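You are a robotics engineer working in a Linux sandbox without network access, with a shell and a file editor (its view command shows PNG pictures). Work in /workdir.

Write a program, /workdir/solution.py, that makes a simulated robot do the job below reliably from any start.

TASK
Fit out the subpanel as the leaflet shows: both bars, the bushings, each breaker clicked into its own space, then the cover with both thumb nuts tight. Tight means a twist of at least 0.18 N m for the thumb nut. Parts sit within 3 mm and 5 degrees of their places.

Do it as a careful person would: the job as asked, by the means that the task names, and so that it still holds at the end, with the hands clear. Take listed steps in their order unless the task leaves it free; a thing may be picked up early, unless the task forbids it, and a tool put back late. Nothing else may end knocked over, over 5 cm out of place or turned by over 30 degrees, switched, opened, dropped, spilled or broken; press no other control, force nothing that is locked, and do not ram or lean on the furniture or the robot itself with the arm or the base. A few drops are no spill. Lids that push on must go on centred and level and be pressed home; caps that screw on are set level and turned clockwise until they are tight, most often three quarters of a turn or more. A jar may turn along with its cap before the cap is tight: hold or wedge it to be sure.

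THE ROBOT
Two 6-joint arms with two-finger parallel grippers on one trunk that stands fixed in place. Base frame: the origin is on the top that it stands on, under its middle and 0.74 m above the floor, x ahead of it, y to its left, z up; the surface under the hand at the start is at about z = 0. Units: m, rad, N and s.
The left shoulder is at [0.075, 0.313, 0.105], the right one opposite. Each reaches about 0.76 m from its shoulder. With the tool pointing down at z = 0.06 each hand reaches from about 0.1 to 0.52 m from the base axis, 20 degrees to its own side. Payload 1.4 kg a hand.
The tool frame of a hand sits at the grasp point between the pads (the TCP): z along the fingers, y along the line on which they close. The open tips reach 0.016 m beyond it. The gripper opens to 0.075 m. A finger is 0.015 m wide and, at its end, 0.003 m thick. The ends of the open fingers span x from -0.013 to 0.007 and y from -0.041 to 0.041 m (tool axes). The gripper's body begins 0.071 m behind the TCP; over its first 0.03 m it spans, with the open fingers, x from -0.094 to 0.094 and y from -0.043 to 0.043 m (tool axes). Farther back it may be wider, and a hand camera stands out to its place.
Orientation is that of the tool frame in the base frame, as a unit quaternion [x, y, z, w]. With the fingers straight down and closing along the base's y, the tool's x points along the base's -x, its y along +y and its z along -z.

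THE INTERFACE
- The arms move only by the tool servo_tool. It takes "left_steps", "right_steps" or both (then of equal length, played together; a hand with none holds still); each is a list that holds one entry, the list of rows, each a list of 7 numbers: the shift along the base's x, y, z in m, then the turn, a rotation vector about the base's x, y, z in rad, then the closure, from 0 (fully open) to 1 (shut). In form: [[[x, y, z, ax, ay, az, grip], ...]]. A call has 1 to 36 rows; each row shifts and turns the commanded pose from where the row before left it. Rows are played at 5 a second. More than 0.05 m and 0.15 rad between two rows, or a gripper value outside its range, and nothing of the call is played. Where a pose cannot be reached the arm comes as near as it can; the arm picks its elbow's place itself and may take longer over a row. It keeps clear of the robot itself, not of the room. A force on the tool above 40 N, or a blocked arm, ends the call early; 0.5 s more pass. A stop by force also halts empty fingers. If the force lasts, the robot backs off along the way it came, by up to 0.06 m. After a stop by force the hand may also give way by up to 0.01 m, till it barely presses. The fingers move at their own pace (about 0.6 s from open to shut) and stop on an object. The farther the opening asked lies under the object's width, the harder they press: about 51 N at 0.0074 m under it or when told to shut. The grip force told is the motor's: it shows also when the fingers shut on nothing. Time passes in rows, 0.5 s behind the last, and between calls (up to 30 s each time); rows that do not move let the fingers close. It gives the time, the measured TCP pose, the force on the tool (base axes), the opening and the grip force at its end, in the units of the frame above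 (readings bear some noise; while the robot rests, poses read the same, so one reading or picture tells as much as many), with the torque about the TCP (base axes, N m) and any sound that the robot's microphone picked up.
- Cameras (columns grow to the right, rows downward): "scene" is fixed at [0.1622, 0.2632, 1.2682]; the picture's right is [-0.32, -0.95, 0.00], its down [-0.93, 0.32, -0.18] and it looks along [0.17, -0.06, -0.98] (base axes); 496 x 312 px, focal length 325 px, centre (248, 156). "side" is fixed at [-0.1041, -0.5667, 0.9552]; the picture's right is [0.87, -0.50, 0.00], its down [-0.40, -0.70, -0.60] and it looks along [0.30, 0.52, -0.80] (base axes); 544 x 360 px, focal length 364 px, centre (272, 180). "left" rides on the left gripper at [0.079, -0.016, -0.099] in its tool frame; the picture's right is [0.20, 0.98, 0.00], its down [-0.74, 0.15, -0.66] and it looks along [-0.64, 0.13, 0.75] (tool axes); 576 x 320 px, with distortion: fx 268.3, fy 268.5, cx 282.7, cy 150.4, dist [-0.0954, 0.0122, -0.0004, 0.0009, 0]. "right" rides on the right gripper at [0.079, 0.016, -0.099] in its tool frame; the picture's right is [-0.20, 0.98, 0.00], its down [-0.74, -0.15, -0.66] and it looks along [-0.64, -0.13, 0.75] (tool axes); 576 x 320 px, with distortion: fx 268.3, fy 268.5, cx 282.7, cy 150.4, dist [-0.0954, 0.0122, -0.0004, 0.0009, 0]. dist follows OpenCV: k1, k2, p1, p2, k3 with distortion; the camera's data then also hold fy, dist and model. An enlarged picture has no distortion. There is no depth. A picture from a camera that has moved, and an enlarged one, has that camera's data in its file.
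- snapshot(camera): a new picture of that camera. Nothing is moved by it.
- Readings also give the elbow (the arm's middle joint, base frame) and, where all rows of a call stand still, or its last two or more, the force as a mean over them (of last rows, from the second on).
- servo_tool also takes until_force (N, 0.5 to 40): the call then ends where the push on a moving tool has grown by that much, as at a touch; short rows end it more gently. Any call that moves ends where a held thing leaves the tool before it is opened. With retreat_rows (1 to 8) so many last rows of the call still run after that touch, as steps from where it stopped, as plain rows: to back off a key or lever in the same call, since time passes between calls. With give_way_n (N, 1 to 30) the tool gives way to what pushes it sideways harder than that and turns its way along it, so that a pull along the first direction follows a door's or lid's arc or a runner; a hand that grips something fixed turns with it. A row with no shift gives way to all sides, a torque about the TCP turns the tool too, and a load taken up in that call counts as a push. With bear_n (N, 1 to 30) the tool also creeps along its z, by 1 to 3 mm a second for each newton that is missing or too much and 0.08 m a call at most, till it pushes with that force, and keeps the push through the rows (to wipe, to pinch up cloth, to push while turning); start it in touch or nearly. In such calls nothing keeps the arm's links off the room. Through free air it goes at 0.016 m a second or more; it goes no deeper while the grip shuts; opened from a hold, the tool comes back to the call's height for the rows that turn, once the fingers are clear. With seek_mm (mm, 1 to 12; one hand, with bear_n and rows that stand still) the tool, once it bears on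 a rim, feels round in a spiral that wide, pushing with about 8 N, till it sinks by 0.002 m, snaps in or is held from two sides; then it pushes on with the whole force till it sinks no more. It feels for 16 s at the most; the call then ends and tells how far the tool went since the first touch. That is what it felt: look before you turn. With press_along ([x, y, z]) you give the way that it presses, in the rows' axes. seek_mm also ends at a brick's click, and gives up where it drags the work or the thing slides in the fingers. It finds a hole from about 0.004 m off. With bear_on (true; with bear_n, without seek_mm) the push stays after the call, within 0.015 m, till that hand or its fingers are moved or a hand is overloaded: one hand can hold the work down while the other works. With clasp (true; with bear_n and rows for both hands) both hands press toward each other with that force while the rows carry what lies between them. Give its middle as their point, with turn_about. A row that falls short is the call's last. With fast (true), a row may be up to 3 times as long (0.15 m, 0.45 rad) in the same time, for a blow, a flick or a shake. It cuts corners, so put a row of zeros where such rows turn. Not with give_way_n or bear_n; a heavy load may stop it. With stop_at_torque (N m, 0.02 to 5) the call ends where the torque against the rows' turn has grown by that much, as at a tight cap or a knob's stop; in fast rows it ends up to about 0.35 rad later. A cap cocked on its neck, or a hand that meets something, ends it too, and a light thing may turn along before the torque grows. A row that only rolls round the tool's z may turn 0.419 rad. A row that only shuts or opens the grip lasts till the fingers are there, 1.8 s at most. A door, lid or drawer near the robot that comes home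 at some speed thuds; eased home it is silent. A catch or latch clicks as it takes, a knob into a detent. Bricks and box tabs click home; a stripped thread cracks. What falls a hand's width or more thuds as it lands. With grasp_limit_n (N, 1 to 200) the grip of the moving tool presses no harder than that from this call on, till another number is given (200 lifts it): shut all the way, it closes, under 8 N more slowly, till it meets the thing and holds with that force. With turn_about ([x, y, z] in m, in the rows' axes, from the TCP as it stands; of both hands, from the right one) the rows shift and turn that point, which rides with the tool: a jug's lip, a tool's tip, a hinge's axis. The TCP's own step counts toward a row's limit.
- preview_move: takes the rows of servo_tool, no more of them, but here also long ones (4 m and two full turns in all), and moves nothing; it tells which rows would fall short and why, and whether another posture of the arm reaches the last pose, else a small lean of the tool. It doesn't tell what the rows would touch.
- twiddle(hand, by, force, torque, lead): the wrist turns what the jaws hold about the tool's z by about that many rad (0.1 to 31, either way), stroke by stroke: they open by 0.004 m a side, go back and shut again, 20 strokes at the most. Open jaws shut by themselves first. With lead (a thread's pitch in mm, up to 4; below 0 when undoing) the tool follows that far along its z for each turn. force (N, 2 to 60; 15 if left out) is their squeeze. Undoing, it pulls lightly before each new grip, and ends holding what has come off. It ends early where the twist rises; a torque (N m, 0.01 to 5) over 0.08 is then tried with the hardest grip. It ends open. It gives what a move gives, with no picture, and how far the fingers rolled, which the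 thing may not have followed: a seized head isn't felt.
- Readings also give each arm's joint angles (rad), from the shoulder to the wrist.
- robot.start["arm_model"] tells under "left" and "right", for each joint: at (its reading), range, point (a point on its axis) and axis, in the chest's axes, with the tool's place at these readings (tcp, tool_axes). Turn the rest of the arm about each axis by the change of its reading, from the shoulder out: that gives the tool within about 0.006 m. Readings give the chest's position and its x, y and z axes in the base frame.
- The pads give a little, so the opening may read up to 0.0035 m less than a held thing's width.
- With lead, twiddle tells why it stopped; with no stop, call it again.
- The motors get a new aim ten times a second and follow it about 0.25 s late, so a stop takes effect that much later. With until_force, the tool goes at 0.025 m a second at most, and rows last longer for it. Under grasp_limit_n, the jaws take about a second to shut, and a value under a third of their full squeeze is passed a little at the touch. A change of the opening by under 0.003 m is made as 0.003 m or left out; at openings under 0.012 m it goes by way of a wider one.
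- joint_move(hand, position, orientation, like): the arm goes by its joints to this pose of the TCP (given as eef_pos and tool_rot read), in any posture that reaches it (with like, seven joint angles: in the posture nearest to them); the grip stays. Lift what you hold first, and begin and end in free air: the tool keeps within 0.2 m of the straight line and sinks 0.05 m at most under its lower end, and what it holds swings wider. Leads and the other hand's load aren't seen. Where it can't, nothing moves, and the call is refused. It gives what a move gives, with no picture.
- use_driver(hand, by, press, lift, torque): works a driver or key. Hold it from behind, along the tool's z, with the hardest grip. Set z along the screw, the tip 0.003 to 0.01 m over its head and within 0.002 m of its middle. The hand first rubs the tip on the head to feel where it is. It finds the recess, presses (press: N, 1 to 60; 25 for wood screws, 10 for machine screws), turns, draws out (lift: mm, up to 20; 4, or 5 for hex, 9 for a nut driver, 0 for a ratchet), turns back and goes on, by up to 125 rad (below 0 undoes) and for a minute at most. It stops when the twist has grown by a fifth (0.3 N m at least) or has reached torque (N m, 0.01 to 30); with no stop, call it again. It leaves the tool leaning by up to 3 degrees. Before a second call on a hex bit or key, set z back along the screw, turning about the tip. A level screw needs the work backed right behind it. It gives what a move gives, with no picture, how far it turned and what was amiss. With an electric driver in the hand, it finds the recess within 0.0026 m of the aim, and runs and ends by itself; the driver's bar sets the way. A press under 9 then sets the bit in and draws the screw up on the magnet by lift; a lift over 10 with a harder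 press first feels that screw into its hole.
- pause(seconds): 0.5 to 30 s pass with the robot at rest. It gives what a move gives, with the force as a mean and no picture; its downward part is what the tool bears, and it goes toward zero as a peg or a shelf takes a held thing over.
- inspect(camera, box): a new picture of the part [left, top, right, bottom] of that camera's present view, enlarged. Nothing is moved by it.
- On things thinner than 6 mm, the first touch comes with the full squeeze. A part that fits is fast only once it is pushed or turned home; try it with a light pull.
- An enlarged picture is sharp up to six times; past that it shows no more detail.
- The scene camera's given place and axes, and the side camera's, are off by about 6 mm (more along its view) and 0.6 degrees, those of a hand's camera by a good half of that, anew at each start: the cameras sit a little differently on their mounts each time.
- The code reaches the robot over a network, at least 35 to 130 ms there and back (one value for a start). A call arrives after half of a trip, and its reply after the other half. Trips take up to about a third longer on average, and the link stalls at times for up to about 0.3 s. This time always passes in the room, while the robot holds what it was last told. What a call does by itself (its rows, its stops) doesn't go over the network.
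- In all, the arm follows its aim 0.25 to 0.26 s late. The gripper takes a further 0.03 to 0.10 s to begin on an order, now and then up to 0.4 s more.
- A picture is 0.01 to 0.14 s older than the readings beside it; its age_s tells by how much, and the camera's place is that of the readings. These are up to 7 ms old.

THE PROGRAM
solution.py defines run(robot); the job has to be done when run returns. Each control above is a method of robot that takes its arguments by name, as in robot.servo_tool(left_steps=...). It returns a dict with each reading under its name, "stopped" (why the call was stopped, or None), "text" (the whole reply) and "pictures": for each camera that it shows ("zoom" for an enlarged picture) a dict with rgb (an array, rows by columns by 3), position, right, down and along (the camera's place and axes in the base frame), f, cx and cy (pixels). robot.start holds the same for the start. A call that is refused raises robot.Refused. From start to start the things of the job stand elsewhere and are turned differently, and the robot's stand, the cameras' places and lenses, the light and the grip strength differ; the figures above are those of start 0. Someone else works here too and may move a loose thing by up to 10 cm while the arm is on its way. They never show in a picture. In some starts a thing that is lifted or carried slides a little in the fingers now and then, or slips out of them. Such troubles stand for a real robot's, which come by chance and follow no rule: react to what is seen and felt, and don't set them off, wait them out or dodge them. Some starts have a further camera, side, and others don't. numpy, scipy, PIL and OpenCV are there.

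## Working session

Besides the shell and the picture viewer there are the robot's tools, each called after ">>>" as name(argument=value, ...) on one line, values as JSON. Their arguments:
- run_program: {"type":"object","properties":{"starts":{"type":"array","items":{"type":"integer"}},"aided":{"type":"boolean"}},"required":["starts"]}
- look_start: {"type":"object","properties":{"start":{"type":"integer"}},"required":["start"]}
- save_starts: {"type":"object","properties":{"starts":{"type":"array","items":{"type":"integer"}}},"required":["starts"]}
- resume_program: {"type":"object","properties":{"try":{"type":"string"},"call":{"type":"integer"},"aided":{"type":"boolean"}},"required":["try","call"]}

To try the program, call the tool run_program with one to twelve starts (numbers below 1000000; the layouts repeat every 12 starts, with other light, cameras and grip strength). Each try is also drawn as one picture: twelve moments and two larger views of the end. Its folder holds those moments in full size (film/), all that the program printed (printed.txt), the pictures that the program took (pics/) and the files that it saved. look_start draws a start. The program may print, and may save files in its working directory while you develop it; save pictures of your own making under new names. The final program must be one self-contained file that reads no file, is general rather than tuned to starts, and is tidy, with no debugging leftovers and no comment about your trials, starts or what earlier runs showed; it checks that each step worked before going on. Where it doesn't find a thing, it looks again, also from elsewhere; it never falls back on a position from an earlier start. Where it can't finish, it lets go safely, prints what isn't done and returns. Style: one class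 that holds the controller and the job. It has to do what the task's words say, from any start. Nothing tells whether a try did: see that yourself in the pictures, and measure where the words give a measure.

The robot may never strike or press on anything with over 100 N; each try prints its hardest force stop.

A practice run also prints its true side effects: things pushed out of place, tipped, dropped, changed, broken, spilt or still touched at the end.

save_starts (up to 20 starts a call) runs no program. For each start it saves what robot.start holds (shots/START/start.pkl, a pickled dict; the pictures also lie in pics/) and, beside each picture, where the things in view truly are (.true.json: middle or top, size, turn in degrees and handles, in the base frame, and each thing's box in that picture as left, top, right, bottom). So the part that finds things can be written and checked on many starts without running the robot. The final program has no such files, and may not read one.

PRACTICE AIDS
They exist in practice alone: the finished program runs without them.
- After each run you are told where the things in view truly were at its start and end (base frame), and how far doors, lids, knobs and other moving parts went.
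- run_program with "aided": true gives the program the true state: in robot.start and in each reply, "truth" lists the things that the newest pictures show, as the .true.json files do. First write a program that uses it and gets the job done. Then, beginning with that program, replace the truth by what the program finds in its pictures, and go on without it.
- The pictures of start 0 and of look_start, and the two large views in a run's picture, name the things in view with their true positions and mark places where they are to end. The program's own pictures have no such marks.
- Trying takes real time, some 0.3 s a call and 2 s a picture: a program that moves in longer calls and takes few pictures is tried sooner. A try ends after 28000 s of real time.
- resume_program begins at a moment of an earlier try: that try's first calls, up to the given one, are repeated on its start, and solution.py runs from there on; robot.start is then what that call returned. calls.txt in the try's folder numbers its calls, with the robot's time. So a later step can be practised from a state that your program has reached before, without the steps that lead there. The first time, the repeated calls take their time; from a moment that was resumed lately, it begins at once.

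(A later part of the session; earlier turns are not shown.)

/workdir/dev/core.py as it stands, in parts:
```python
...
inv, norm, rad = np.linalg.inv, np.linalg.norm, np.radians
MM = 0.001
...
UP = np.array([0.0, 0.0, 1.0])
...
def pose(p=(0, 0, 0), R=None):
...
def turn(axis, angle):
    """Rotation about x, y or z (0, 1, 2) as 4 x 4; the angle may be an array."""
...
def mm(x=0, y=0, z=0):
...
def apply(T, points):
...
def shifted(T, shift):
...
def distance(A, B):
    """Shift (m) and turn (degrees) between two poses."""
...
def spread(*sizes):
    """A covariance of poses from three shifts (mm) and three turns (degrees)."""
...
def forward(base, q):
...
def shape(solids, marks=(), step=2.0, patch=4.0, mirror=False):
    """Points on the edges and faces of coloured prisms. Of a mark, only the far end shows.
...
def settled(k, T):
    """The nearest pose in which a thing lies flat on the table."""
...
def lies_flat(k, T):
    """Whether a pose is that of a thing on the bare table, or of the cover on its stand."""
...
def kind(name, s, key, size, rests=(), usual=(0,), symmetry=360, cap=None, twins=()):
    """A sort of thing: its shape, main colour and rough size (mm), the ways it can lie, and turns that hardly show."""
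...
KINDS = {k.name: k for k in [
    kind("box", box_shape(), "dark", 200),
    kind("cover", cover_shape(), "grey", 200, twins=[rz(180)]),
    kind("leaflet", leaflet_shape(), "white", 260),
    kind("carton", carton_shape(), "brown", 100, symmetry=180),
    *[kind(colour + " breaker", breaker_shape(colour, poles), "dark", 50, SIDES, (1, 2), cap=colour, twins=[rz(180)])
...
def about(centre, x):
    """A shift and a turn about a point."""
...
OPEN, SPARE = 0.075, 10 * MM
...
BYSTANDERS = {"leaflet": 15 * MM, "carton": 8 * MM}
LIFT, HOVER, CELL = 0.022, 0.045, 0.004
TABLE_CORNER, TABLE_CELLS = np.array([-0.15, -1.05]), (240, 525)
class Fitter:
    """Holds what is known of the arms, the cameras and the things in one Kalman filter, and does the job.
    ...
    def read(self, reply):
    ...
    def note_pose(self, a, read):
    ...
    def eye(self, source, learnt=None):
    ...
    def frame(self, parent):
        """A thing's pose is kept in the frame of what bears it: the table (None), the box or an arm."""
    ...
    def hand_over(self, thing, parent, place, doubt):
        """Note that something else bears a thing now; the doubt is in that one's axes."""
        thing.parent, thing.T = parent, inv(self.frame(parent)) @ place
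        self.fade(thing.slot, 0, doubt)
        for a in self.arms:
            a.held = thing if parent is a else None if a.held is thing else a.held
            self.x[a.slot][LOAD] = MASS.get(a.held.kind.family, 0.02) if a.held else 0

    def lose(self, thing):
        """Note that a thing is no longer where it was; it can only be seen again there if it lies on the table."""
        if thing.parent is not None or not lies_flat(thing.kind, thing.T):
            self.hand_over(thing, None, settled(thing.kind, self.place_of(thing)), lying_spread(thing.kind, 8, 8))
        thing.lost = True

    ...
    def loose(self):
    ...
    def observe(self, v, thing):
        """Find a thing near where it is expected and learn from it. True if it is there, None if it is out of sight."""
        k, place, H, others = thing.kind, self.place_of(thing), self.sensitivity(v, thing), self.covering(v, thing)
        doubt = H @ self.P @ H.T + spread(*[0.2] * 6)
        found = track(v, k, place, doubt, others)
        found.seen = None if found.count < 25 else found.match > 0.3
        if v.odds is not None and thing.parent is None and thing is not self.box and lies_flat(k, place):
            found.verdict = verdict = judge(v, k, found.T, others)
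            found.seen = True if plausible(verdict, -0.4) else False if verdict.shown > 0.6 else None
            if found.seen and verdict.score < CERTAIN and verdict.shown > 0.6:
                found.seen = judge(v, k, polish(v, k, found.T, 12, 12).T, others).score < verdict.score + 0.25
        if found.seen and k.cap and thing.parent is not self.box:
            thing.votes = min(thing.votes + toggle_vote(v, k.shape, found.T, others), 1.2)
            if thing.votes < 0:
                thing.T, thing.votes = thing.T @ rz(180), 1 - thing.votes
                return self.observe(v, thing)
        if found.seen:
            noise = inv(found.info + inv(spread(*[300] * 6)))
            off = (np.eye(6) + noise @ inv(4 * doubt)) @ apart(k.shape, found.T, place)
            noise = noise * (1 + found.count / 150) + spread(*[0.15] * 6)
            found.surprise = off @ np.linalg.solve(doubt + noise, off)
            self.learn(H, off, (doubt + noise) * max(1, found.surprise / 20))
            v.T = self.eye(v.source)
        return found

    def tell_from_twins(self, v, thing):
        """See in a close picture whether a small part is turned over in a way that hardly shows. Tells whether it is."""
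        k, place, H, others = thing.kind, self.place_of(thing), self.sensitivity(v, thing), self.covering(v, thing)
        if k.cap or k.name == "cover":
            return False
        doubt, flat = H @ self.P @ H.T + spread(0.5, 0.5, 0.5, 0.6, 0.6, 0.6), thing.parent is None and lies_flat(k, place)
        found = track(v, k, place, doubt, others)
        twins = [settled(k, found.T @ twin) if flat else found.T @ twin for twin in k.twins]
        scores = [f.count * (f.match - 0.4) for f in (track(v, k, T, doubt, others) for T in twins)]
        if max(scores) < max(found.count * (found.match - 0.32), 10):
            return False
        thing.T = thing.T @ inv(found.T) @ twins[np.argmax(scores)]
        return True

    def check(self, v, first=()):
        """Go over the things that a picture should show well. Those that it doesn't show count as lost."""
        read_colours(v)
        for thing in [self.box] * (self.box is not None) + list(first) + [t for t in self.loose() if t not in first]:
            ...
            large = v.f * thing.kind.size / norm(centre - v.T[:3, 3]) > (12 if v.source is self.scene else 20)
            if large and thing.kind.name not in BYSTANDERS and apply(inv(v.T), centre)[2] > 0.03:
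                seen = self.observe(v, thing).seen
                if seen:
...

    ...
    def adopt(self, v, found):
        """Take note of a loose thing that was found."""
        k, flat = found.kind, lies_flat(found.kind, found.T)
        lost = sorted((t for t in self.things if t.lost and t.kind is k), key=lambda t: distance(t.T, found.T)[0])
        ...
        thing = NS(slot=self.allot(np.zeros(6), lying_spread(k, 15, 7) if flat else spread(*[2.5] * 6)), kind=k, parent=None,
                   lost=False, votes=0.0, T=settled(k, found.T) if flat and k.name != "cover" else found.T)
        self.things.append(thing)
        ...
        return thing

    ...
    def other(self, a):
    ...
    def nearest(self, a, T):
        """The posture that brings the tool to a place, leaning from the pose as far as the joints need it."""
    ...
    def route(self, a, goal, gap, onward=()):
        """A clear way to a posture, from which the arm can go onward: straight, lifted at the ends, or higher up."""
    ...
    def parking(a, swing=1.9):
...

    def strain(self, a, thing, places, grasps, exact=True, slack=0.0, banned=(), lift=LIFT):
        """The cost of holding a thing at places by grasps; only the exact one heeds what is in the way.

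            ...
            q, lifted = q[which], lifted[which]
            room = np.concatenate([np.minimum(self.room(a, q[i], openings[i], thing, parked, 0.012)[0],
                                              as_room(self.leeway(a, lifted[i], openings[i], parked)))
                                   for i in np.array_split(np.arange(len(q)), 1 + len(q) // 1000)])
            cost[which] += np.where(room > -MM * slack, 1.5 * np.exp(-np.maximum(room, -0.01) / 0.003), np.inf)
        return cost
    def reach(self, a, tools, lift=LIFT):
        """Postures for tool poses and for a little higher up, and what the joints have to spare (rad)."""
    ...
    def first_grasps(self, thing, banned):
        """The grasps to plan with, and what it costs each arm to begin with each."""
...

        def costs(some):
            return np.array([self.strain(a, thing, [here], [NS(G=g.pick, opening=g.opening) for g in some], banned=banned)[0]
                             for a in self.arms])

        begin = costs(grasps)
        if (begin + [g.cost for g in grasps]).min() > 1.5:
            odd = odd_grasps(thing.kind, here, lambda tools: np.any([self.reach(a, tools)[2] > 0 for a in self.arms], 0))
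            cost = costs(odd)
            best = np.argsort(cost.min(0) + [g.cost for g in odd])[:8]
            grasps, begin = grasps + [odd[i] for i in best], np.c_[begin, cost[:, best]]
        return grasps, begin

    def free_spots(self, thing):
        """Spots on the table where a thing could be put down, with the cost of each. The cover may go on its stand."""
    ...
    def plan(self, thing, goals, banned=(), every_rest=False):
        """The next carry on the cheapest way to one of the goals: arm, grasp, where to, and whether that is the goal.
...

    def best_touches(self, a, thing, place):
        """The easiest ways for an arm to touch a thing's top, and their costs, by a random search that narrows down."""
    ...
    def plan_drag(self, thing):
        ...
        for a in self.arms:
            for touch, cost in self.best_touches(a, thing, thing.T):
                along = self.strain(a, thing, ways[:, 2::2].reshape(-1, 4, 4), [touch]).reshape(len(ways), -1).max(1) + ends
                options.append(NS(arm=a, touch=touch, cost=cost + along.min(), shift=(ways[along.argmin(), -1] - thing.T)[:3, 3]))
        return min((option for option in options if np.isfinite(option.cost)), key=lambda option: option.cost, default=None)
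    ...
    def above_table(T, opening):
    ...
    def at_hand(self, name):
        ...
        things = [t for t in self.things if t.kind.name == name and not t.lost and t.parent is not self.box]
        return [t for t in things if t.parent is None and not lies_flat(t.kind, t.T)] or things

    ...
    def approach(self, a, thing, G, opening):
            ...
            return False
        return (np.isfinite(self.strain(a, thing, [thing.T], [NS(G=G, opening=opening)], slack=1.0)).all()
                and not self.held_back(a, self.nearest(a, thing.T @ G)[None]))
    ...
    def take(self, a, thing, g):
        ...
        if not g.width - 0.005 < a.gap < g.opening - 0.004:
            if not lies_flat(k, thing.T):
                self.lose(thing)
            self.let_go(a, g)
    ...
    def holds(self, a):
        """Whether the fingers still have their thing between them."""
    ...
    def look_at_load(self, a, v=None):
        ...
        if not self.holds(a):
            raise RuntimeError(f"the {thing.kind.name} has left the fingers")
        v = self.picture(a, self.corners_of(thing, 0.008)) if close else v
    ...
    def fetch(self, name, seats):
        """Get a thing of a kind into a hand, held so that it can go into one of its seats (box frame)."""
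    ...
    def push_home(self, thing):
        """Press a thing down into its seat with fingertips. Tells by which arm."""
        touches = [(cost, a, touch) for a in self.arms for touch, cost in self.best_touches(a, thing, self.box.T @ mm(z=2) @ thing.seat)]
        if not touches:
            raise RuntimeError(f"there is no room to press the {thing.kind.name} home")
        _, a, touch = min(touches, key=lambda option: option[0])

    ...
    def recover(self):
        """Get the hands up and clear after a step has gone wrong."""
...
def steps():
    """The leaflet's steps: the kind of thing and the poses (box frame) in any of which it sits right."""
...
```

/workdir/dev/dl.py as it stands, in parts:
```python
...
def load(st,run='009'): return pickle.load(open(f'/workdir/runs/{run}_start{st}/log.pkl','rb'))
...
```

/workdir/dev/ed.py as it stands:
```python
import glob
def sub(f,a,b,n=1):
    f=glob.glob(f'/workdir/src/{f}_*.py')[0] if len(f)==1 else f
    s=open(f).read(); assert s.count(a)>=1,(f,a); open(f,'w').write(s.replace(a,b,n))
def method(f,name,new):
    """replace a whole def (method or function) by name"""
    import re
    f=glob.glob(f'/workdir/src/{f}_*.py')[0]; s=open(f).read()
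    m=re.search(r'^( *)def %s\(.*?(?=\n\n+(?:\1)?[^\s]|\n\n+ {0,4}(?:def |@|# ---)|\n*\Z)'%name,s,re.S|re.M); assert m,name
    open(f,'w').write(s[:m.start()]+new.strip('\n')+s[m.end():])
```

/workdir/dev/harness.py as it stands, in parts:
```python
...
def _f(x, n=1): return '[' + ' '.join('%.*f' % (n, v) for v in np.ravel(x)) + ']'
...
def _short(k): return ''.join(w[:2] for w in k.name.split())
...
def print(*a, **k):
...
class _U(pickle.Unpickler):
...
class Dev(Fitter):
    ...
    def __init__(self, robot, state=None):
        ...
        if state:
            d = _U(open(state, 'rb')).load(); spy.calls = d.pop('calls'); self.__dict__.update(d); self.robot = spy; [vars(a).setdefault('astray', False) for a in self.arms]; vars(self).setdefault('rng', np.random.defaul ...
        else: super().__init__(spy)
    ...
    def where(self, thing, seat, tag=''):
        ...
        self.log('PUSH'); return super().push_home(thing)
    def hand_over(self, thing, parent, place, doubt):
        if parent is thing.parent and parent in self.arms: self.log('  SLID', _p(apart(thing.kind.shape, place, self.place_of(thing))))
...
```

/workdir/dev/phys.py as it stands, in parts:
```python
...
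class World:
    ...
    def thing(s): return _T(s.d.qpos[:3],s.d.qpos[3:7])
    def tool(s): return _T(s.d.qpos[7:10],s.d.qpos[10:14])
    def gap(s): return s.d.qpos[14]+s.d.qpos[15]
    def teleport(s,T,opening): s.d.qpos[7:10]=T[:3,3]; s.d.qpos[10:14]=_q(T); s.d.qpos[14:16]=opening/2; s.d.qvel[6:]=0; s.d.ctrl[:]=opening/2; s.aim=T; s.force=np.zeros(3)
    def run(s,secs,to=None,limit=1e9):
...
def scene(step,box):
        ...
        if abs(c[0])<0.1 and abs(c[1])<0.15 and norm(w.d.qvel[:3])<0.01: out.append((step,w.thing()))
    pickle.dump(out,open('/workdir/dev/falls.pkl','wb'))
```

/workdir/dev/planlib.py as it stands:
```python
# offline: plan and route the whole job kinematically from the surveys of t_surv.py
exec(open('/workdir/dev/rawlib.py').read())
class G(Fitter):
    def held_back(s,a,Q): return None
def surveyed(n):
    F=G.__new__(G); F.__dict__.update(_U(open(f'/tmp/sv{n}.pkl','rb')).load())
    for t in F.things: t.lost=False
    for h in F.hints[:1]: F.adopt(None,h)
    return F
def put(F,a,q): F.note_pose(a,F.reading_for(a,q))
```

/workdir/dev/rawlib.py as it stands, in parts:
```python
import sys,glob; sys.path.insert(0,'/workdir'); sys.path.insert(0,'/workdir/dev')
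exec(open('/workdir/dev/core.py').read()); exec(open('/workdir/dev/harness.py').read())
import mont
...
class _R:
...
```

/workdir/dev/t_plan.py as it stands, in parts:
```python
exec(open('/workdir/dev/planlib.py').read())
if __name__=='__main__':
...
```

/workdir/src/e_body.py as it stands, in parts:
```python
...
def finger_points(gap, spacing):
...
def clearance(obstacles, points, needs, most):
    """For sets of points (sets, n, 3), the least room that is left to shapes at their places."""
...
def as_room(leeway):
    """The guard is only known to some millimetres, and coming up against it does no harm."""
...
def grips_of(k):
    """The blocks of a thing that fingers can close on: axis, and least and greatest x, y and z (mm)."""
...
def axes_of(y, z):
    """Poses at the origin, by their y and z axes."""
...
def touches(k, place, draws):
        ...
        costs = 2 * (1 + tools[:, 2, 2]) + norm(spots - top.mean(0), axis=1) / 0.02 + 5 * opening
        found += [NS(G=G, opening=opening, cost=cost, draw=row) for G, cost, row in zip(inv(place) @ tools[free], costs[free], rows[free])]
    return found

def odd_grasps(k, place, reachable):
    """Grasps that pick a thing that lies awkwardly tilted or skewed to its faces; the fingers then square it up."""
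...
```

```bash
cd /workdir/dev; ls /tmp/sv*.pkl | wc -l; cat > fish.py <<'EOF'
exec(open('/workdir/dev/phys.py').read())
class Sim(Fitter):
    NOISE=1.0
    def held_back(s,a,Q): return None
    def say(s,*a): s.story.append(' '.join(map(str,a)))
    def sync(s,a):
        s.note_pose(a,s.w.tool()); a.gap=s.w.gap(); a.force=-s.w.force
    def play(s,a,poses,origin=None,until_force=40,bear_n=0,**o):
        if s.active is not a: s.active=a; s.w.teleport(a.read,a.gap)
        s.w.d.ctrl[:]=a.opening/2; D=np.eye(4) if origin is None else s.w.aim@inv(origin); stop=None
        if origin is None: s.w.aim=a.read
        for T in poses:
            if s.w.run(0.2,shifted(D@T,-bear_n/3000*UP),40 if bear_n else until_force): stop='force'; break
        s.w.run(0.6 if abs(a.opening-a.gap)>0.002 else 0.15); s.sync(a); return stop
    def travel(s,a,goal,opening=None,alone=False,onward=()):
        if not alone: b=s.other(a); s.note_pose(b,forward(b.base,s.parking(b)))
        if opening is not None and not a.held: a.opening=a.gap=opening
        way=s.route(a,goal,a.gap,onward)
        if a.held:
            for T in forward(a.base,way)[2::3]: s.w.run(0.06,T)
            s.w.run(0.3,forward(a.base,goal)); s.w.run(0.2); s.sync(a)
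        else: s.active=a; s.w.teleport(forward(a.base,goal),a.gap); s.sync(a)
    def picture(s,*a): return None
    def tell_from_twins(s,v,t): return False
    def seen(s):
        t=s.it; T=s.w.thing(); T=about(apply(T,t.kind.shape.centre),s.NOISE*s.luck.normal(size=6)*np.r_[0.001,0.001,0.0012,[rad(2)]*3]*(0.3 if t.parent else 1))@T
        t.T=inv(s.frame(t.parent))@(settled(t.kind,T) if t.parent is None and lies_flat(t.kind,s.w.thing()) else T); t.lost=False
    def look(s,a,first=()): a is not s.scene and a.held or s.seen()
    def observe(s,v,t): s.seen()
    def look_at_load(s,a,v=None):
        if not s.holds(a): raise RuntimeError('left the fingers')
        before=a.held.T; s.seen(); d=distance(before,a.held.T); s.worst=max(s.worst,d[1]); d[1]>12 and s.say('turned%.0f'%d[1])
    def take(s,a,t,g):
        s.say('take%d%s'%(g.axis,'o'*g.odd)+('/%.1f'%g.cost)*g.odd); return super().take(a,t,g)
    def drag(s,t):
        r=super().drag(t); s.say('drag' if r else 'nodrag'); return r
    def aim_anew(s,a): a.astray=False
def setup(layout,step,T,seed=0):
    F=Sim.__new__(Sim); F.__dict__.update(_U(open(f'/tmp/sv{layout}.pkl','rb')).load()); F.rng=np.random.default_rng(seed); F.luck=np.random.default_rng(seed); F.story=[]; F.active=None; F.worst=0; F.robot=_R(); F.banned=[]; F.busy=True
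    F.x[:]=0
    for a in F.arms: a.base=a.plate; a.astray=False; a.q=None; F.note_pose(a,forward(a.plate,F.parking(a)))
    F.box.T=pose(F.box.T[:3,3]*[1,1,0]); S=steps(); k=KINDS[S[step][0]]
    for n,seats in S[:step+1]:
        t=next((t for t in F.loose() if t.kind.name==n),None) or F.adopt(None,NS(kind=KINDS[n],T=np.eye(4))); t.lost=False; t.seat=seats[0]; F.hand_over(t,F.box,F.box.T@seats[0],spread(*[1]*6))
    F.it=t; F.hand_over(t,None,F.box.T@T,spread(*[1]*6)); F.w=World(scene(step,F.box.T),k,F.box.T@T); F.w.teleport(pose([0,0,1]),OPEN); F.w.run(0.3); F.seen(); F.seats=S[step][1]
    return F
def fish(F,tries=8):
    for n in range(tries):
        try:
            if n: F.recover(); F.seen()
            a,seat=F.fetch(F.it.kind.name,F.seats); return n
        except RuntimeError as e:
            F.say('!'+str(e).replace('the ','').replace(F.it.kind.name,'')[:22].strip().replace(' ','_'))
            if len(F.story)>3 and len(set(F.story[-4::2]))==1 and 'no_way' in F.story[-1] and 'no_way' in F.story[-3]: break
falls=pickle.load(open('/workdir/dev/falls.pkl','rb'))
def one(i):
    step,T=falls[i]; F=setup([0,2,5,8,11,4,1][i%7],step,T,i); t=time.process_time(); r=fish(F); k=F.it.kind
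    return r,'%3d L%d %s%d %s up%s %s F%.0f %.0fs: '%(i,[0,2,5,8,11,4,1][i%7],_short(k),step,_f(apply(T,k.shape.centre)/MM,0),_f(T[2,:3]),'FAIL' if r is None else r,F.w.peak,time.process_time()-t)+' '.join(F.story)
if sys.argv[0].endswith('fish.py'):
    from multiprocessing import Pool
    ids=eval(sys.argv[1]); R=Pool(2).map(one,ids,1); open('/tmp/fish.txt','w').write('\n'.join(l for r,l in R)+'\n')
    print('failed',sum(r is None for r,l in R),'of',len(R),'retries',sum(r or 0 for r,l in R),[i for i,(r,l) in zip(ids,R) if r is None])
EOF
export OMP_NUM_THREADS=1 OPENBLAS_NUM_THREADS=1; time python3 fish.py "range(40)"; cut -c1-150 /tmp/fish.txt
```

```text
19
failed 6 of 40 retries 2 [3, 20, 21, 22, 23, 24]
  0 L0 neba0 [1 52 29] up[-0.0 1.0 0.0] 0 F64 3s: take2 take1 take1
  1 L2 grba1 [-15 -125 59] up[-0.7 0.1 0.8] 0 F41 1s: take1o/1.7 take1
  2 L5 bu2 [18 -0 25] up[0.0 -0.9 0.5] 0 F11 1s: take0
  3 L8 bu3 [2 70 28] up[-0.6 0.8 0.0] FAIL F12 174s: drag drag drag drag drag drag drag drag drag drag drag drag drag drag !did_not_get_into_a_fi drag
  4 L11 bu4 [4 120 22] up[0.4 -0.1 -0.9] 0 F50 7s: drag take2o/1.5 take0
  5 L4 orbr5 [23 110 53] up[-0.1 0.3 0.9] 0 F13 0s: take0
  6 L1 yebr6 [45 7 35] up[0.0 -1.0 -0.0] 1 F57 4s: take2o/1.8 !left_hand_was_held_up: take0 take0
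  7 L0 whbr7 [-47 69 57] up[-0.3 -0.9 -0.3] 0 F71 4s: take2o/2.0 take0 take0
  8 L2 blbr8 [62 53 86] up[-0.3 -0.9 -0.1] 0 F43 1s: take0 take0
  9 L5 yebr9 [-52 -25 55] up[0.1 1.0 0.0] 0 F46 3s: take2o/2.0 take0 take0
 10 L8 yebr10 [26 -106 35] up[0.0 1.0 -0.0] 0 F62 32s: take2o/2.0 drag take2o/2.5 drag drag drag take2o/2.2 turned17 take0 take0
 11 L11 whbr11 [84 91 74] up[-0.0 -1.0 -0.0] 0 F46 2s: take2o/1.5 take0 take0
 12 L4 orbr5 [29 8 56] up[0.1 0.7 0.7] 0 F13 0s: take0
 13 L1 yebr6 [18 -70 35] up[0.0 -1.0 -0.0] 0 F55 2s: take0 take0
 14 L0 whbr7 [-62 122 73] up[0.9 -0.3 -0.4] 0 F57 4s: take1 take1 take0
 15 L2 blbr8 [47 -38 53] up[-0.2 0.0 1.0] 0 F12 0s: take0
 16 L5 yebr9 [16 -59 46] up[-0.2 -0.8 0.5] 0 F62 2s: take0o/2.8 take0
 17 L8 yebr10 [-28 63 70] up[0.4 -0.9 -0.2] 0 F46 3s: take2o/1.6 take0 take0
 18 L11 whbr11 [-44 -30 79] up[0.4 0.1 0.9] 0 F70 1s: take1 take0
 19 L4 nu13 [55 117 72] up[0.0 0.0 1.0] 0 F11 0s: take1
 20 L1 neba0 [-75 18 12] up[-0.0 -0.0 1.0] FAIL F0 15s: nodrag !no_way_was_found_to_fe nodrag !no_way_was_found_to_fe
 21 L0 grba1 [-78 -96 12] up[0.0 0.0 1.0] FAIL F0 14s: nodrag !no_way_was_found_to_fe nodrag !no_way_was_found_to_fe
 22 L2 bu2 [-77 50 16] up[0.0 -0.0 1.0] FAIL F11 11s: take1 !fingers_did_not_close take1 !fingers_did_not_close take1 !fingers_did_not_close take1 !fi
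 23 L5 bu3 [21 -116 23] up[-0.4 0.3 -0.9] FAIL F41 29s: drag nodrag !no_way_was_found_to_fe drag nodrag !no_way_was_found_to_fe nodrag !no_way_was_fou
 24 L8 bu4 [-69 -67 19] up[-1.0 -0.0 -0.0] FAIL F0 18s: nodrag !no_way_was_found_to_fe nodrag !no_way_was_found_to_fe
 25 L11 orbr5 [15 58 57] up[-0.2 0.2 1.0] 0 F13 0s: take0
 26 L4 yebr6 [71 87 97] up[-0.6 -0.2 0.8] 0 F35 2s: take0 take0
 27 L1 whbr7 [42 -23 35] up[0.0 1.0 -0.0] 0 F35 2s: take0 take0
 28 L0 blbr8 [-55 77 71] up[0.3 0.9 0.4] 0 F9 0s: take0
 29 L2 yebr9 [28 -103 30] up[-0.1 1.0 -0.3] 0 F66 3s: take2o/1.7 turned14 take0 take0
 30 L5 yebr10 [18 -109 49] up[1.0 0.1 0.1] 0 F92 3s: take1 take1 take0
 31 L8 whbr11 [-46 -94 59] up[-0.3 -0.9 -0.0] 0 F62 1s: take0 take0
 32 L11 orbr5 [-60 -92 77] up[-0.4 0.9 0.2] 0 F44 1s: take0 take0
 33 L4 yebr6 [27 105 89] up[-0.3 0.8 0.6] 1 F46 4s: take0 take0 !fingers_did_not_close take0 take0
 34 L1 whbr7 [87 74 74] up[0.0 -1.0 0.1] 0 F46 3s: take0 take0 take0
 35 L0 blbr8 [-3 -43 34] up[0.0 1.0 -0.0] 0 F60 2s: take2o/2.0 take0 take0
 36 L2 yebr9 [-21 78 66] up[-0.0 0.6 0.8] 0 F37 1s: take0 take0
 37 L5 yebr10 [58 6 79] up[-0.7 -0.8 -0.0] 0 F56 2s: take2o/1.6 take0 take0
 38 L8 whbr11 [26 -109 76] up[0.7 -0.4 0.6] 0 F46 1s: take1 take0
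 39 L11 nu13 [-82 11 72] up[-0.0 0.0 1.0] 0 F11 0s: take1
real	3m4.818s
user	5m55.337s
sys	0m6.969s
```

```bash
cd /workdir/dev; python3 - <<'EOF'
from ed import *
sub('/workdir/dev/fish.py',"    def take(s,a,t,g):","""    def plan(s,*a,**k):
        if time.process_time()-s.t0>LIM: raise TimeoutError
        return super().plan(*a,**k)
    def take(s,a,t,g):""")
sub('/workdir/dev/fish.py',"F.story=[];","F.story=[]; F.t0=time.process_time();")
sub('/workdir/dev/fish.py',"        except RuntimeError as e:","        except TimeoutError: break\n        except RuntimeError as e:")
sub('/workdir/dev/fish.py',"falls=pickle","LIM=50\nBR=[i for i in range(240) if 5<=i%20<19]; BU=[i for i in range(240) if 2<=i%20<5]; BA=[i for i in range(240) if i%20<2]\nfalls=pickle")
EOF
export OMP_NUM_THREADS=1 OPENBLAS_NUM_THREADS=1; time python3 fish.py "BR[28:]"; grep "FAIL\|drag\|!" /tmp/fish.txt | cut -c1-170
```

```text
failed 0 of 140 retries 22 []
 51 L5 whbr11 [-19 67 67] up[-0.3 -0.7 -0.7] 0 F46 17s: drag drag drag drag take2o/2.1 take0 take0
 53 L11 yebr6 [-57 88 61] up[0.1 -0.7 -0.7] 2 F65 13s: drag drag take2o/1.8 turned22 take0 !fingers_did_not_close take0 !fingers_did_not_close take1 take0
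 67 L11 whbr7 [-15 -100 49] up[0.2 0.1 -1.0] 0 F53 9s: drag take1o/1.5 take1 take0
 71 L2 whbr11 [62 -63 75] up[0.2 -0.8 -0.6] 2 F53 25s: drag drag drag drag drag drag take1o/1.5 !fingers_did_not_close take1o/1.9 !right_hand_was_held_up take1 take0
 86 L5 yebr6 [-4 -12 34] up[0.0 -1.0 -0.0] 2 F66 11s: take0 take0 take0 !fingers_did_not_close take2o/1.4 !fingers_did_not_close take2o/1.6 take0 take0
108 L8 blbr8 [78 -34 52] up[0.4 0.2 -0.9] 1 F48 4s: take1o/1.4 !left_hand_was_held_up: take1 take0
109 L11 yebr9 [-74 114 74] up[0.0 1.0 -0.0] 1 F53 3s: take0 take0 !fingers_did_not_close take0 take0
115 L8 blbr8 [36 -127 58] up[0.7 0.4 0.6] 2 F45 2s: take0 !left_hand_was_held_up: take0 !left_hand_was_held_up: take0 take0
127 L2 whbr7 [86 101 74] up[0.0 -1.0 0.1] 1 F56 3s: take0 take0 !fingers_did_not_close take0 take0
137 L11 yebr10 [35 -130 40] up[1.0 0.0 -0.0] 1 F140 4s: take1 !left_hand_was_held_up: take1 take0
138 L4 whbr11 [-25 88 69] up[-0.4 0.9 -0.3] 1 F71 5s: take2o/1.9 !fingers_did_not_close take2o/2.1 turned16 take1 take0 take0
153 L1 yebr6 [-13 2 43] up[-0.2 -0.9 -0.2] 1 F71 4s: take2o/1.8 take0 !fingers_did_not_close take0 take0
158 L11 whbr11 [-45 88 68] up[0.5 0.8 -0.3] 1 F46 4s: take2o/1.8 take2o/1.8 turned20 take1 !left_hand_was_held_up: take1 take0
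192 L8 orbr5 [50 112 49] up[0.8 0.3 -0.6] 1 F107 3s: take1o/1.7 !left_hand_was_held_up: take1 take0
194 L4 whbr7 [5 117 78] up[0.5 -0.7 -0.4] 1 F56 5s: take2o/1.8 turned16 turned16 !there_is_no_room_to_pu take0 take0
218 L2 whbr11 [-58 35 55] up[-0.1 0.8 -0.5] 0 F44 6s: drag take0 take0
230 L1 yebr10 [31 -84 38] up[-0.0 -1.0 0.3] 1 F60 3s: take2o/3.2 !fingers_did_not_close take0 take0
236 L4 yebr9 [-23 -11 63] up[-0.8 -0.5 -0.4] 3 F46 6s: take2o/1.7 !left_fingers take1o/1.3 take0 !fingers_did_not_close take0 !fingers_did_not_close take1 take0
237 L1 yebr10 [15 -94 35] up[0.4 -0.9 0.2] 1 F62 3s: take0 !right_hand_was_held_up take2o/2.7 take0 take0
real	3m11.832s
user	6m11.742s
sys	0m6.491s
```

```bash
cd /workdir/dev; cp -r ../src ../src_043; python3 - <<'EOF'
from ed import *
method('e','odd_grasps','''
def odd_grasps(k, place, draws):
    """Grasps for a thing that lies awkwardly, from rows of numbers between -1 and 1. Askew fingers square it up.

    A row tells where on a face, how the tool leans, how it is skewed, and which block of the thing it closes on.
    """
    found, blocks = [], [(*grip, flip) for grip in grips_of(k) for flip in (-1, 1) if abs(place[2, grip[0]]) < 0.8]
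    pad = np.array([(x, 0, z) for z in np.arange(15.3, -12, -1.5) for x in np.arange(4.3, -7 - 0.75 * (16 - z), -2)]) * MM
    fingers = finger_points(1e-6, 3 * MM)
    fingers = fingers[fingers[:, 2] > -0.04]
    for n, (axis, low, high, flip) in enumerate(blocks):
        rows = draws[np.digitize(draws[:, 5], np.linspace(-1, 1, len(blocks) + 1)[1:-1]) == n]
        low, high = np.array(low) * MM, np.array(high) * MM
        width, thin = high[axis] - low[axis], high[axis] - low[axis] < 0.017
        spin = turn(2, rows[:, 6] * np.pi / 2 * (k.family == "nut" and axis == 1))
        z = -(turn(0, rows[:, 2]) @ turn(1, rows[:, 3]))[:, :3, 2]
        y = flip * (turn(2, rows[:, 4] * (0.8 if thin else 0.4)) @ place @ spin)[:, :3, axis]
        y = np.cross(z, np.cross(UP, y))
        G = inv(place @ spin) @ axes_of(y / norm(y, axis=1)[:, None], z)
        aim = (low + high) / 2 + np.insert(rows[:, :2], axis, 0, 1) * (high - low) / 2
        G[:, :3, 3] = aim - G[:, :3, :3] @ [-0.001, 0, 0.016]
        askew, lengths = np.arccos(np.abs(G[:, axis, 1]).clip(0.3, 1)), []
        for side in (-1, 1):
            points = apply(G, pad) + side * G[:, None, :3, 1] * (width / 2 / np.cos(askew))[:, None, None]
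            lengths.append(3 * np.delete((points > low) & (points < high), axis, -1).all(-1).sum(1))
        area = np.min(lengths, 0)
        opening = np.minimum(width / np.cos(askew) + 0.018 * np.tan(askew) + (8 + 3 * rows[:, 7]) * MM, OPEN)
        i = np.flatnonzero((area > 25) & (askew < rad(50 if thin else 35)))
        points = apply(spin[i] @ G[i], fingers + np.sign(fingers) * [0, 0.5, 0] * opening[i, None, None])
        room = clearance([(k.shape, np.eye(4), 0)], points, np.zeros(len(fingers)), 0.01) if len(i) else np.zeros(0)
        cost = 1 + (askew[i] / rad(25 if thin else 15)) ** 2 + 60 / area[i] + 10 * norm(aim[i] - k.shape.centre, axis=1) \\
            + 4 * np.exp(-room / (1.2 * MM))
        for j, c in zip(i[room > 1.5 * MM], cost[room > 1.5 * MM]):
            swing = np.cross(G[j, :3, 1], np.eye(3)[axis] * np.sign(G[j, axis, 1])) / np.sinc(askew[j] / np.pi)
            found.append(NS(G=spin[j] @ G[j], held=spin[j], swing=np.r_[0, 0, 0, swing], aim=aim[j], width=width, opening=opening[j], axis=axis,
                            odd=True, cost=c, fitting=np.inf, draw=rows[j]))
    return found
''')
sub('e','lengths','areas',9)
sub('e','''            found.append(NS(G=spin[j] @ G[j], held=spin[j], swing=np.r_[0, 0, 0, swing], aim=aim[j], width=width, opening=opening[j], axis=axis,
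                            odd=True, cost=c, fitting=np.inf, draw=rows[j]))''','''            found.append(NS(G=spin[j] @ about(aim[j], np.r_[0, 0, 0, swing]) @ G[j], pick=spin[j] @ G[j], width=width,
                            opening=opening[j], axis=axis, odd=True, cost=c, fitting=np.inf, draw=rows[j]))''')
sub('e','NS(G=G, opening=opening, cost=cost, draw=row)','NS(G=G, pick=G, opening=opening, cost=cost, draw=row)')
import re
s=open('/workdir/src/e_body.py').read(); s=re.sub(r'def leaning\(.*?\n\n\n','',s,flags=re.S); open('/workdir/src/e_body.py','w').write(s)
method('g','best_touches','''
    def best_ways(self, a, thing, place, ways, brush=0):
        """The easiest touches or odd grasps of a thing and their strains, by a random search that narrows down.

        The hand may come by so many mm nearer to other things than it usually does.
        """
        draws = self.rng.uniform(-1, 1, (6000, 8))
        for slack in (8, 4, 2, 1, 0):
            every = ways(thing.kind, place, draws)
            picks = [NS(G=g.pick, opening=g.opening) for g in every]
            strains = self.strain(a, thing, [place], picks, slack=slack, brush=brush, banned=self.banned)[0]
            best = np.argsort(strains + [g.cost for g in every])[:min(60, np.isfinite(strains).sum())]
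            if not len(best):
                break
            draws = np.repeat([every[i].draw for i in best], 25, 0)
            draws = (draws + self.rng.normal(size=draws.shape) * [3, 3, 1, 1, 0.7, 0, 1, 4] * (0.04 + 0.01 * slack)).clip(-1, 1)
        return [(every[i], strains[i]) for i in best[::2]]
''')
sub('g','''            for touch, cost in self.best_touches(a, thing, thing.T):''','''            for touch, strain in self.best_ways(a, thing, thing.T, touches):''')
sub('g','cost=cost + along.min(),','cost=touch.cost + strain + along.min(),')
sub('h','''        touches = [(cost, a, touch) for a in self.arms for touch, cost in self.best_touches(a, thing, self.box.T @ mm(z=2) @ thing.seat)]
        if not touches:''','''        options = [(touch.cost + strain, a, touch) for a in self.arms
                   for touch, strain in self.best_ways(a, thing, self.box.T @ mm(z=2) @ thing.seat, touches)]
        if not options:''')
sub('h','min(touches, key','min(options, key')
sub('g','exact=True, slack=0.0, banned=(), lift=LIFT):','exact=True, slack=0.0, banned=(), lift=LIFT, brush=0):')
sub('g','''            room = np.concatenate([np.minimum(self.room(a, q[i], openings[i], thing, parked, 0.012)[0],
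                                              as_room(self.leeway(a, lifted[i], openings[i], parked)))
                                   for i in np.array_split(np.arange(len(q)), 1 + len(q) // 1000)])
            cost[which] += np.where(room > -MM * slack, 1.5 * np.exp(-np.maximum(room, -0.01) / 0.003), np.inf)''','''            room = np.concatenate([self.room(a, q[i], openings[i], thing, parked, 0.012)[0]
                                   for i in np.array_split(np.arange(len(q)), 1 + len(q) // 1000)])
            leeway = np.minimum(*(as_room(self.leeway(a, postures, openings, parked)) for postures in (q, lifted)))
            cost[which] += np.where(np.minimum(room + MM * brush, leeway) > -MM * slack,
                                    1.5 * np.exp(-np.minimum(room, leeway).clip(-0.01) / 0.003), np.inf)''')
sub('g','''        def costs(some):
            return np.array([self.strain(a, thing, [here], [NS(G=g.pick, opening=g.opening) for g in some], banned=banned)[0]
                             for a in self.arms])

        begin = costs(grasps)
        if (begin + [g.cost for g in grasps]).min() > 1.5:
            odd = odd_grasps(thing.kind, here, lambda tools: np.any([self.reach(a, tools)[2] > 0 for a in self.arms], 0))
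            cost = costs(odd)
            best = np.argsort(cost.min(0) + [g.cost for g in odd])[:8]
            grasps, begin = grasps + [odd[i] for i in best], np.c_[begin, cost[:, best]]
        return grasps, begin''','''        begin = np.array([self.strain(a, thing, [here], grasps, banned=banned)[0] for a in self.arms])
        for a in self.arms if (begin + [g.cost for g in grasps]).min() > 1.5 else ():
            for g, strain in self.best_ways(a, thing, here, odd_grasps, 0 if thing.flat else BRUSH)[::5]:
                grasps, begin = grasps + [g], np.c_[begin, [strain if b is a else np.inf for b in self.arms]]
        return grasps, begin''')
sub('h','[NS(G=G, opening=opening)], slack=1.0)','[NS(G=G, opening=opening)], slack=1.0, brush=BRUSH * (not thing.flat))')
sub('f','LIFT, HOVER, CELL = 0.022, 0.045, 0.004','LIFT, HOVER, CELL, BRUSH = 0.022, 0.045, 0.004, 4')
# flat flag
sub('f','''        thing.parent, thing.T = parent, inv(self.frame(parent)) @ place
''','''        thing.parent, thing.T, thing.flat = parent, inv(self.frame(parent)) @ place, parent is None and self.on_table(thing.kind, place)
''')
sub('f','''    def hand_over(self, thing, parent, place, doubt):''','''    def on_table(self, k, T):
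        """Whether a pose is that of a thing that lies flat outside the box."""
        return lies_flat(k, T) and (self.box is None or (np.abs(apply(inv(self.box.T) @ T, k.shape.centre)[:2]) > (0.095, 0.145)).any())

    def hand_over(self, thing, parent, place, doubt):''')
sub('f','if thing.parent is not None or not lies_flat(thing.kind, thing.T):','if not thing.flat:')
sub('f','if v.odds is not None and thing.parent is None and thing is not self.box and lies_flat(k, place):','if v.odds is not None and thing.flat and thing is not self.box:')
sub('f','doubt, flat = H @ self.P @ H.T + spread(0.5, 0.5, 0.5, 0.6, 0.6, 0.6), thing.parent is None and lies_flat(k, place)','doubt = H @ self.P @ H.T + spread(0.5, 0.5, 0.5, 0.6, 0.6, 0.6)')
sub('f','settled(k, found.T @ twin) if flat else','settled(k, found.T @ twin) if thing.flat else')
sub('f','if large and thing.kind.name not in BYSTANDERS and','if large and (thing.flat or not thing.lost) and thing.kind.name not in BYSTANDERS and')
sub('f','k, flat = found.kind, lies_flat(found.kind, found.T)','k, flat = found.kind, self.on_table(found.kind, found.T)')
sub('f','lost=False, votes=0.0,','lost=False, flat=flat, votes=0.0,')
sub('h','if t.parent is None and not lies_flat(t.kind, t.T)]','if t.parent is None and not t.flat]')
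sub('h','            if not lies_flat(k, thing.T):\n','            if not thing.flat:\n')
sub('/workdir/dev/fish.py',"    F.x[:]=0\n","    F.x[:]=0\n    for t in F.things: t.flat=True\n")
sub('/workdir/dev/fish.py',"t.T=inv(s.frame(t.parent))@(settled(t.kind,T) if t.parent is None and lies_flat(t.kind,s.w.thing()) else T)","t.flat=t.parent is None and s.on_table(t.kind,s.w.thing()); t.T=inv(s.frame(t.parent))@(settled(t.kind,T) if t.flat else T)")
sub('/workdir/dev/fish.py',"t=time.process_time(); r=fish(F)","t=time.process_time(); F.w.peak=0; r=fish(F)")
sub('/workdir/dev/fish.py',"s.w.run(0.06,T)","s.w.run(0.06,T); s.w.peak=pk")
sub('/workdir/dev/fish.py',"        if a.held:\n","        pk=s.w.peak\n        if a.held:\n")
sub('/workdir/dev/fish.py',"s.w.run(0.2); s.sync(a)","s.w.run(0.2); s.sync(a); s.w.peak=pk")
sub('/workdir/dev/planlib.py',"t.lost=False","t.lost=False; t.flat=True")
sub('/workdir/dev/harness.py',"vars(self).setdefault('backdrop', None)","vars(self).setdefault('backdrop', None); [vars(t).setdefault('flat', t.parent is None and self.on_table(t.kind, t.T)) for t in self.things]")
EOF
python3 mk.py; grep -n "lies_flat\|leaning" ../src/*.py | cut -c1-110; export OMP_NUM_THREADS=1 OPENBLAS_NUM_THREADS=1; time python3 fish.py "BU+BA"; grep "FAIL\|drag\|!" /tmp/fish.txt | cut -c1-170
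```

```text
../src/b_shapes.py:179:def lies_flat(k, T):
../src/f_sense.py:113:        return lies_flat(k, T) and (self.box is None or (np.abs(apply(inv(self.box.T) @ 
../src/g_move.py:47:        """The posture that brings the tool to a place, leaning from the pose as far as th
Still running in the background as job /tmp/bash_jobs.1000/b0fae1951ef7 (pid 10616).
```

```bash
tail -n +4 /tmp/bash_jobs.1000/b0fae1951ef7/stdout | sed 's/nodrag !no_way_was_found_to_fe/NOWAY/g; s/!fingers_did_not_close/!miss/g' | cut -c1-140
```

```text
failed 36 of 60 retries 2 [3, 22, 23, 24, 42, 44, 62, 63, 64, 82, 83, 103, 104, 123, 143, 144, 163, 164, 184, 202, 203, 204, 222, 223, 20, 2
  3 L8 bu3 [2 70 28] up[-0.6 0.8 0.0] FAIL F11 57s: drag drag drag drag
  4 L11 bu4 [4 120 22] up[0.4 -0.1 -0.9] 0 F11 13s: drag take2o/1.5 take0
 22 L2 bu2 [-77 50 16] up[0.0 -0.0 1.0] FAIL F23 53s: take0o/2.3 !right_hand_was_held_up take0o/1.4 !right_hand_was_held_up take1o/1.4 !righ
 23 L5 bu3 [21 -116 23] up[-0.4 0.3 -0.9] FAIL F41 50s: drag NOWAY drag NOWAY
 24 L8 bu4 [-69 -67 19] up[-1.0 -0.0 -0.0] FAIL F0 48s: NOWAY NOWAY
 42 L0 bu2 [58 -127 19] up[1.0 0.0 -0.0] FAIL F0 41s: NOWAY NOWAY
 44 L5 bu4 [1 -53 31] up[-0.5 0.0 -0.9] FAIL F11 52s: drag drag drag drag drag drag drag
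 62 L1 bu2 [40 -107 20] up[-0.0 -1.0 0.0] FAIL F11 54s: drag drag drag
 63 L0 bu3 [-75 36 11] up[0.0 1.0 -0.0] FAIL F24 51s: take0o/1.7 !left_hand_was_held_up: take0o/1.7 take0o/1.9 !left_hand_was_held_up: take2
 64 L2 bu4 [-80 -95 16] up[-0.0 -0.0 1.0] FAIL F41 59s: take1o/1.9 !right_hand_was_held_up !right_arm_finds_no_cle !right_arm_finds_no_cle N
 82 L4 bu2 [-95 64 66] up[-0.7 -0.3 0.7] FAIL F25 52s: take1 !miss take1 !miss take1 !miss take1 !miss
 83 L1 bu3 [-79 -3 16] up[-0.0 -0.0 1.0] FAIL F25 53s: take0o/1.5 !right_hand_was_held_up take0o/1.6 !left_hand_was_held_up: take0o/1.4 !lef
103 L4 bu3 [-90 5 65] up[0.5 0.4 0.8] FAIL F11 62s: drag drag drag drag drag drag drag drag
104 L1 bu4 [20 38 28] up[-1.0 -0.0 -0.0] FAIL F19 53s: drag drag drag drag drag drag
123 L11 bu3 [-81 -4 19] up[1.0 0.0 -0.0] FAIL F11 54s: drag drag
143 L8 bu3 [-31 29 16] up[-0.0 -0.0 -1.0] FAIL F11 51s: drag drag drag
144 L11 bu4 [-72 40 19] up[1.0 0.0 -0.0] FAIL F41 56s: drag drag
163 L5 bu3 [30 99 20] up[0.0 1.0 -0.0] FAIL F11 53s: drag NOWAY drag
164 L8 bu4 [-75 -89 19] up[1.0 0.0 -0.0] FAIL F13 51s: NOWAY drag
183 L2 bu3 [-4 53 33] up[-0.5 0.2 0.9] 2 F29 2s: take1 !miss take0 !miss take0
184 L5 bu4 [63 -117 24] up[0.5 0.6 0.7] FAIL F11 55s: NOWAY drag drag NOWAY NOWAY
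202 L1 bu2 [-66 121 18] up[-0.5 0.8 0.0] FAIL F41 54s: drag drag
203 L0 bu3 [-35 52 16] up[-0.0 -0.0 1.0] FAIL F30 36s: take0o/1.7 take1 !miss take1 !miss take1o/1.4 !miss take1o/1.4 !
204 L2 bu4 [-74 -100 11] up[0.0 -1.0 -0.0] FAIL F0 32s: NOWAY NOWAY
222 L4 bu2 [38 24 26] up[-0.0 0.9 -0.5] FAIL F11 55s: drag drag drag drag drag
223 L1 bu3 [-75 -6 20] up[-0.8 -0.6 -0.0] FAIL F41 52s: drag drag take1o/1.4 !miss
 20 L1 neba0 [-75 18 12] up[-0.0 -0.0 1.0] FAIL F23 54s: take1o/1.6 !right_hand_was_held_up take1o/1.5 !left_hand_was_held_up: take1o/1.5 !l
 21 L0 grba1 [-78 -96 12] up[0.0 0.0 1.0] FAIL F42 46s: take1o/1.6 !left_hand_was_held_up: take1o/1.7 !right_hand_was_held_up take1o/1.6 !ri
 40 L4 neba0 [-79 52 12] up[0.0 0.0 1.0] FAIL F42 24s: take1o/1.7 !left_hand_was_held_up: !left_arm_finds_no_clea !left_arm_finds_no_clea !l
 60 L11 neba0 [-78 81 12] up[0.0 0.5 -0.8] FAIL F25 51s: take1o/3.2 !right_arm_has_no_room take1o/2.3 !left_hand_was_held_up: take1o/3.4 !le
 61 L4 grba1 [-75 -61 12] up[-0.0 0.5 -0.8] FAIL F41 53s: take1o/2.1 !right_hand_was_held_up !right_arm_finds_no_cle !right_arm_finds_no_cle
120 L2 neba0 [-77 75 12] up[0.0 0.0 1.0] FAIL F42 31s: take1o/2.2 !left_arm_finds_no_clea take1o/2.0 !left_hand_was_held_up: !left_arm_finds
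140 L0 neba0 [-32 35 12] up[-0.0 0.5 -0.8] FAIL F22 52s: take1o/2.1 take1o/1.8 take1o/2.1 !left_hand_was_held_up:
141 L2 grba1 [-82 -96 10] up[0.0 1.0 -0.0] FAIL F41 27s: take2o/2.0 !right_hand_was_held_up !right_arm_finds_no_cle !right_arm_finds_no_cle 
161 L0 grba1 [-83 -59 10] up[-0.0 -1.0 -0.0] FAIL F41 38s: take2o/1.6 !right_hand_was_held_up !right_arm_finds_no_cle !right_arm_finds_no_cl
180 L4 neba0 [-81 29 12] up[-0.0 0.5 -0.9] FAIL F41 34s: take1o/2.7 !left_hand_was_held_up: !left_arm_finds_no_clea !left_arm_finds_no_clea 
220 L8 neba0 [-74 34 12] up[0.0 -0.0 1.0] FAIL F24 39s: take1o/1.5 !left_hand_was_held_up: take1o/1.5 !left_hand_was_held_up: take1o/1.6 !le
221 L11 grba1 [-67 -50 12] up[0.0 -0.0 -1.0] FAIL F24 53s: take1o/1.8 !left_hand_was_held_up: take1o/1.6 !right_hand_was_held_up take1o/1.6
```

```bash
cd /workdir/dev; export OMP_NUM_THREADS=1 OPENBLAS_NUM_THREADS=1; python3 - <<'EOF'
exec(open('/workdir/dev/fish.py').read())
for i in (104,3,44,62,143,24,22,83,82):
    step,T=falls[i]; F=setup([0,2,5,8,11,4,1][i%7],step,T,i); t=time.process_time()
    g,b=F.first_grasps(F.it,[]); c=b+[x.cost for x in g]; n,j=np.unravel_index(c.argmin(),c.shape); t1=time.process_time()-t
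    p=F.plan(F.it,[F.box.T@s for s in F.seats]); a=F.arms[n]
    print(i,'first %.1f'%c.min(),np.isfinite(c).sum(),'odd',g[j].odd,'t %.1f'%t1,'spots',len(F.free_spots(F.it)[0]),'plan',p and '%.1f'%p.cost, 'room',_f(F.room(a,F.nearest(a,F.it.T@g[j].pick)[None],g[j].opening,F.it)[0]/MM),'z',_f((F.it.T@g[j].pick)[:3,2],2),'y',_f((F.it.T@g[j].pick)[:3,1],2))
EOF
```

```text
104 first 1.1 1 odd False t 0.0 spots 79 plan None room [0.9] z [0.11 -0.14 -0.98] y [0.78 0.63 -0.00]
3 first 1.7 12 odd True t 5.0 spots 83 plan None room [6.7] z [0.00 0.29 -0.96] y [1.00 -0.04 -0.01]
44 first 0.8 4 odd False t 0.0 spots 76 plan None room [2.3] z [-0.02 0.19 -0.98] y [-1.00 0.02 0.03]
62 first 1.5 15 odd False t 6.2 spots 78 plan None room [0.6] z [0.20 -0.56 -0.81] y [0.95 0.30 0.03]
143 first 2.1 12 odd True t 4.5 spots 83 plan None room [2.7] z [0.02 0.05 -1.00] y [0.10 0.99 0.05]
24 first 3.8 12 odd True t 6.5 spots 84 plan None room [-1.5] z [0.14 -0.01 -0.99] y [0.14 0.99 0.01]
22 first 3.8 12 odd True t 6.8 spots 70 plan 6.5 room [0.2] z [0.16 -0.00 -0.99] y [0.29 0.96 0.04]
83 first 3.1 12 odd True t 6.9 spots 78 plan 5.5 room [-0.0] z [0.45 0.02 -0.90] y [-0.00 1.00 0.02]
82 first 0.1 5 odd False t 0.0 spots 72 plan 2.8 room [8.4] z [0.18 -0.84 -0.51] y [0.95 0.01 0.31]
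```

```bash
cd /workdir/dev; export OMP_NUM_THREADS=1 OPENBLAS_NUM_THREADS=1; python3 - <<'EOF'
exec(open('/workdir/dev/fish.py').read())
for name in ('bushing','neutral bar','nut','white breaker','orange breaker'):
    k=KINDS[name]; A=np.array([[Fitter.above_table(r@g.G,g.opening) and (r@g.G)[2,2]<-0.35 for g in k.grasps] for r in k.rests])
    print(name,len(k.grasps),'rests up',[_f(r[2,:3],0) for r in k.rests]); print(A.astype(int)@A.T.astype(int))
    if name=='bushing':
        for i in range(1,6): print(i,[(g.axis,int(np.degrees(np.arccos(-(k.rests[0]@g.G)[2,2]))),int(np.degrees(np.arccos(-(k.rests[i]@g.G)[2,2])))) for g,a,b in zip(k.grasps,A[0],A[i]) if a and b])
EOF
```

```text
bushing 192 rests up ['[0 0 1]', '[0 1 0]', '[0 -1 0]', '[-1 0 0]', '[1 0 0]', '[0 0 -1]']
[[54  0  0  0  0  0]
 [ 0 34  0  0  0  0]
 [ 0  0 34  0  0  0]
 [ 0  0  0  9  0  0]
 [ 0  0  0  0  9  0]
 [ 0  0  0  0  0 42]]
1 []
2 []
3 []
4 []
5 []
neutral bar 80 rests up ['[0 0 1]', '[0 1 0]', '[0 -1 0]', '[-1 0 0]', '[1 0 0]', '[0 0 -1]']
[[16  0  0  2  2  0]
 [ 0 12  0  2  2  0]
 [ 0  0 12  2  2  0]
 [ 2  2  2 25  0  1]
 [ 2  2  2  0 25  1]
 [ 0  0  0  1  1  4]]
nut 216 rests up ['[0 0 1]', '[0 1 0]', '[0 0 -1]']
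[[96  0  0]
 [ 0  6  0]
 [ 0  0 24]]
white breaker 78 rests up ['[0 0 1]', '[0 1 0]', '[0 -1 0]', '[-1 0 0]', '[1 0 0]', '[0 0 -1]']
[[54  7  7  2  2  0]
 [ 7 11  0  0  0  0]
 [ 7  0 11  0  0  0]
 [ 2  0  0 10  0  0]
 [ 2  0  0  0 10  0]
 [ 0  0  0  0  0  0]]
orange breaker 76 rests up ['[0 0 1]', '[0 1 0]', '[0 -1 0]', '[-1 0 0]', '[1 0 0]', '[0 0 -1]']
[[52  7  7  2  2  0]
 [ 7 11  0  0  0  0]
 [ 7  0 11  0  0  0]
 [ 2  0  0 10  0  0]
 [ 2  0  0  0 10  0]
 [ 0  0  0  0  0  0]]
```

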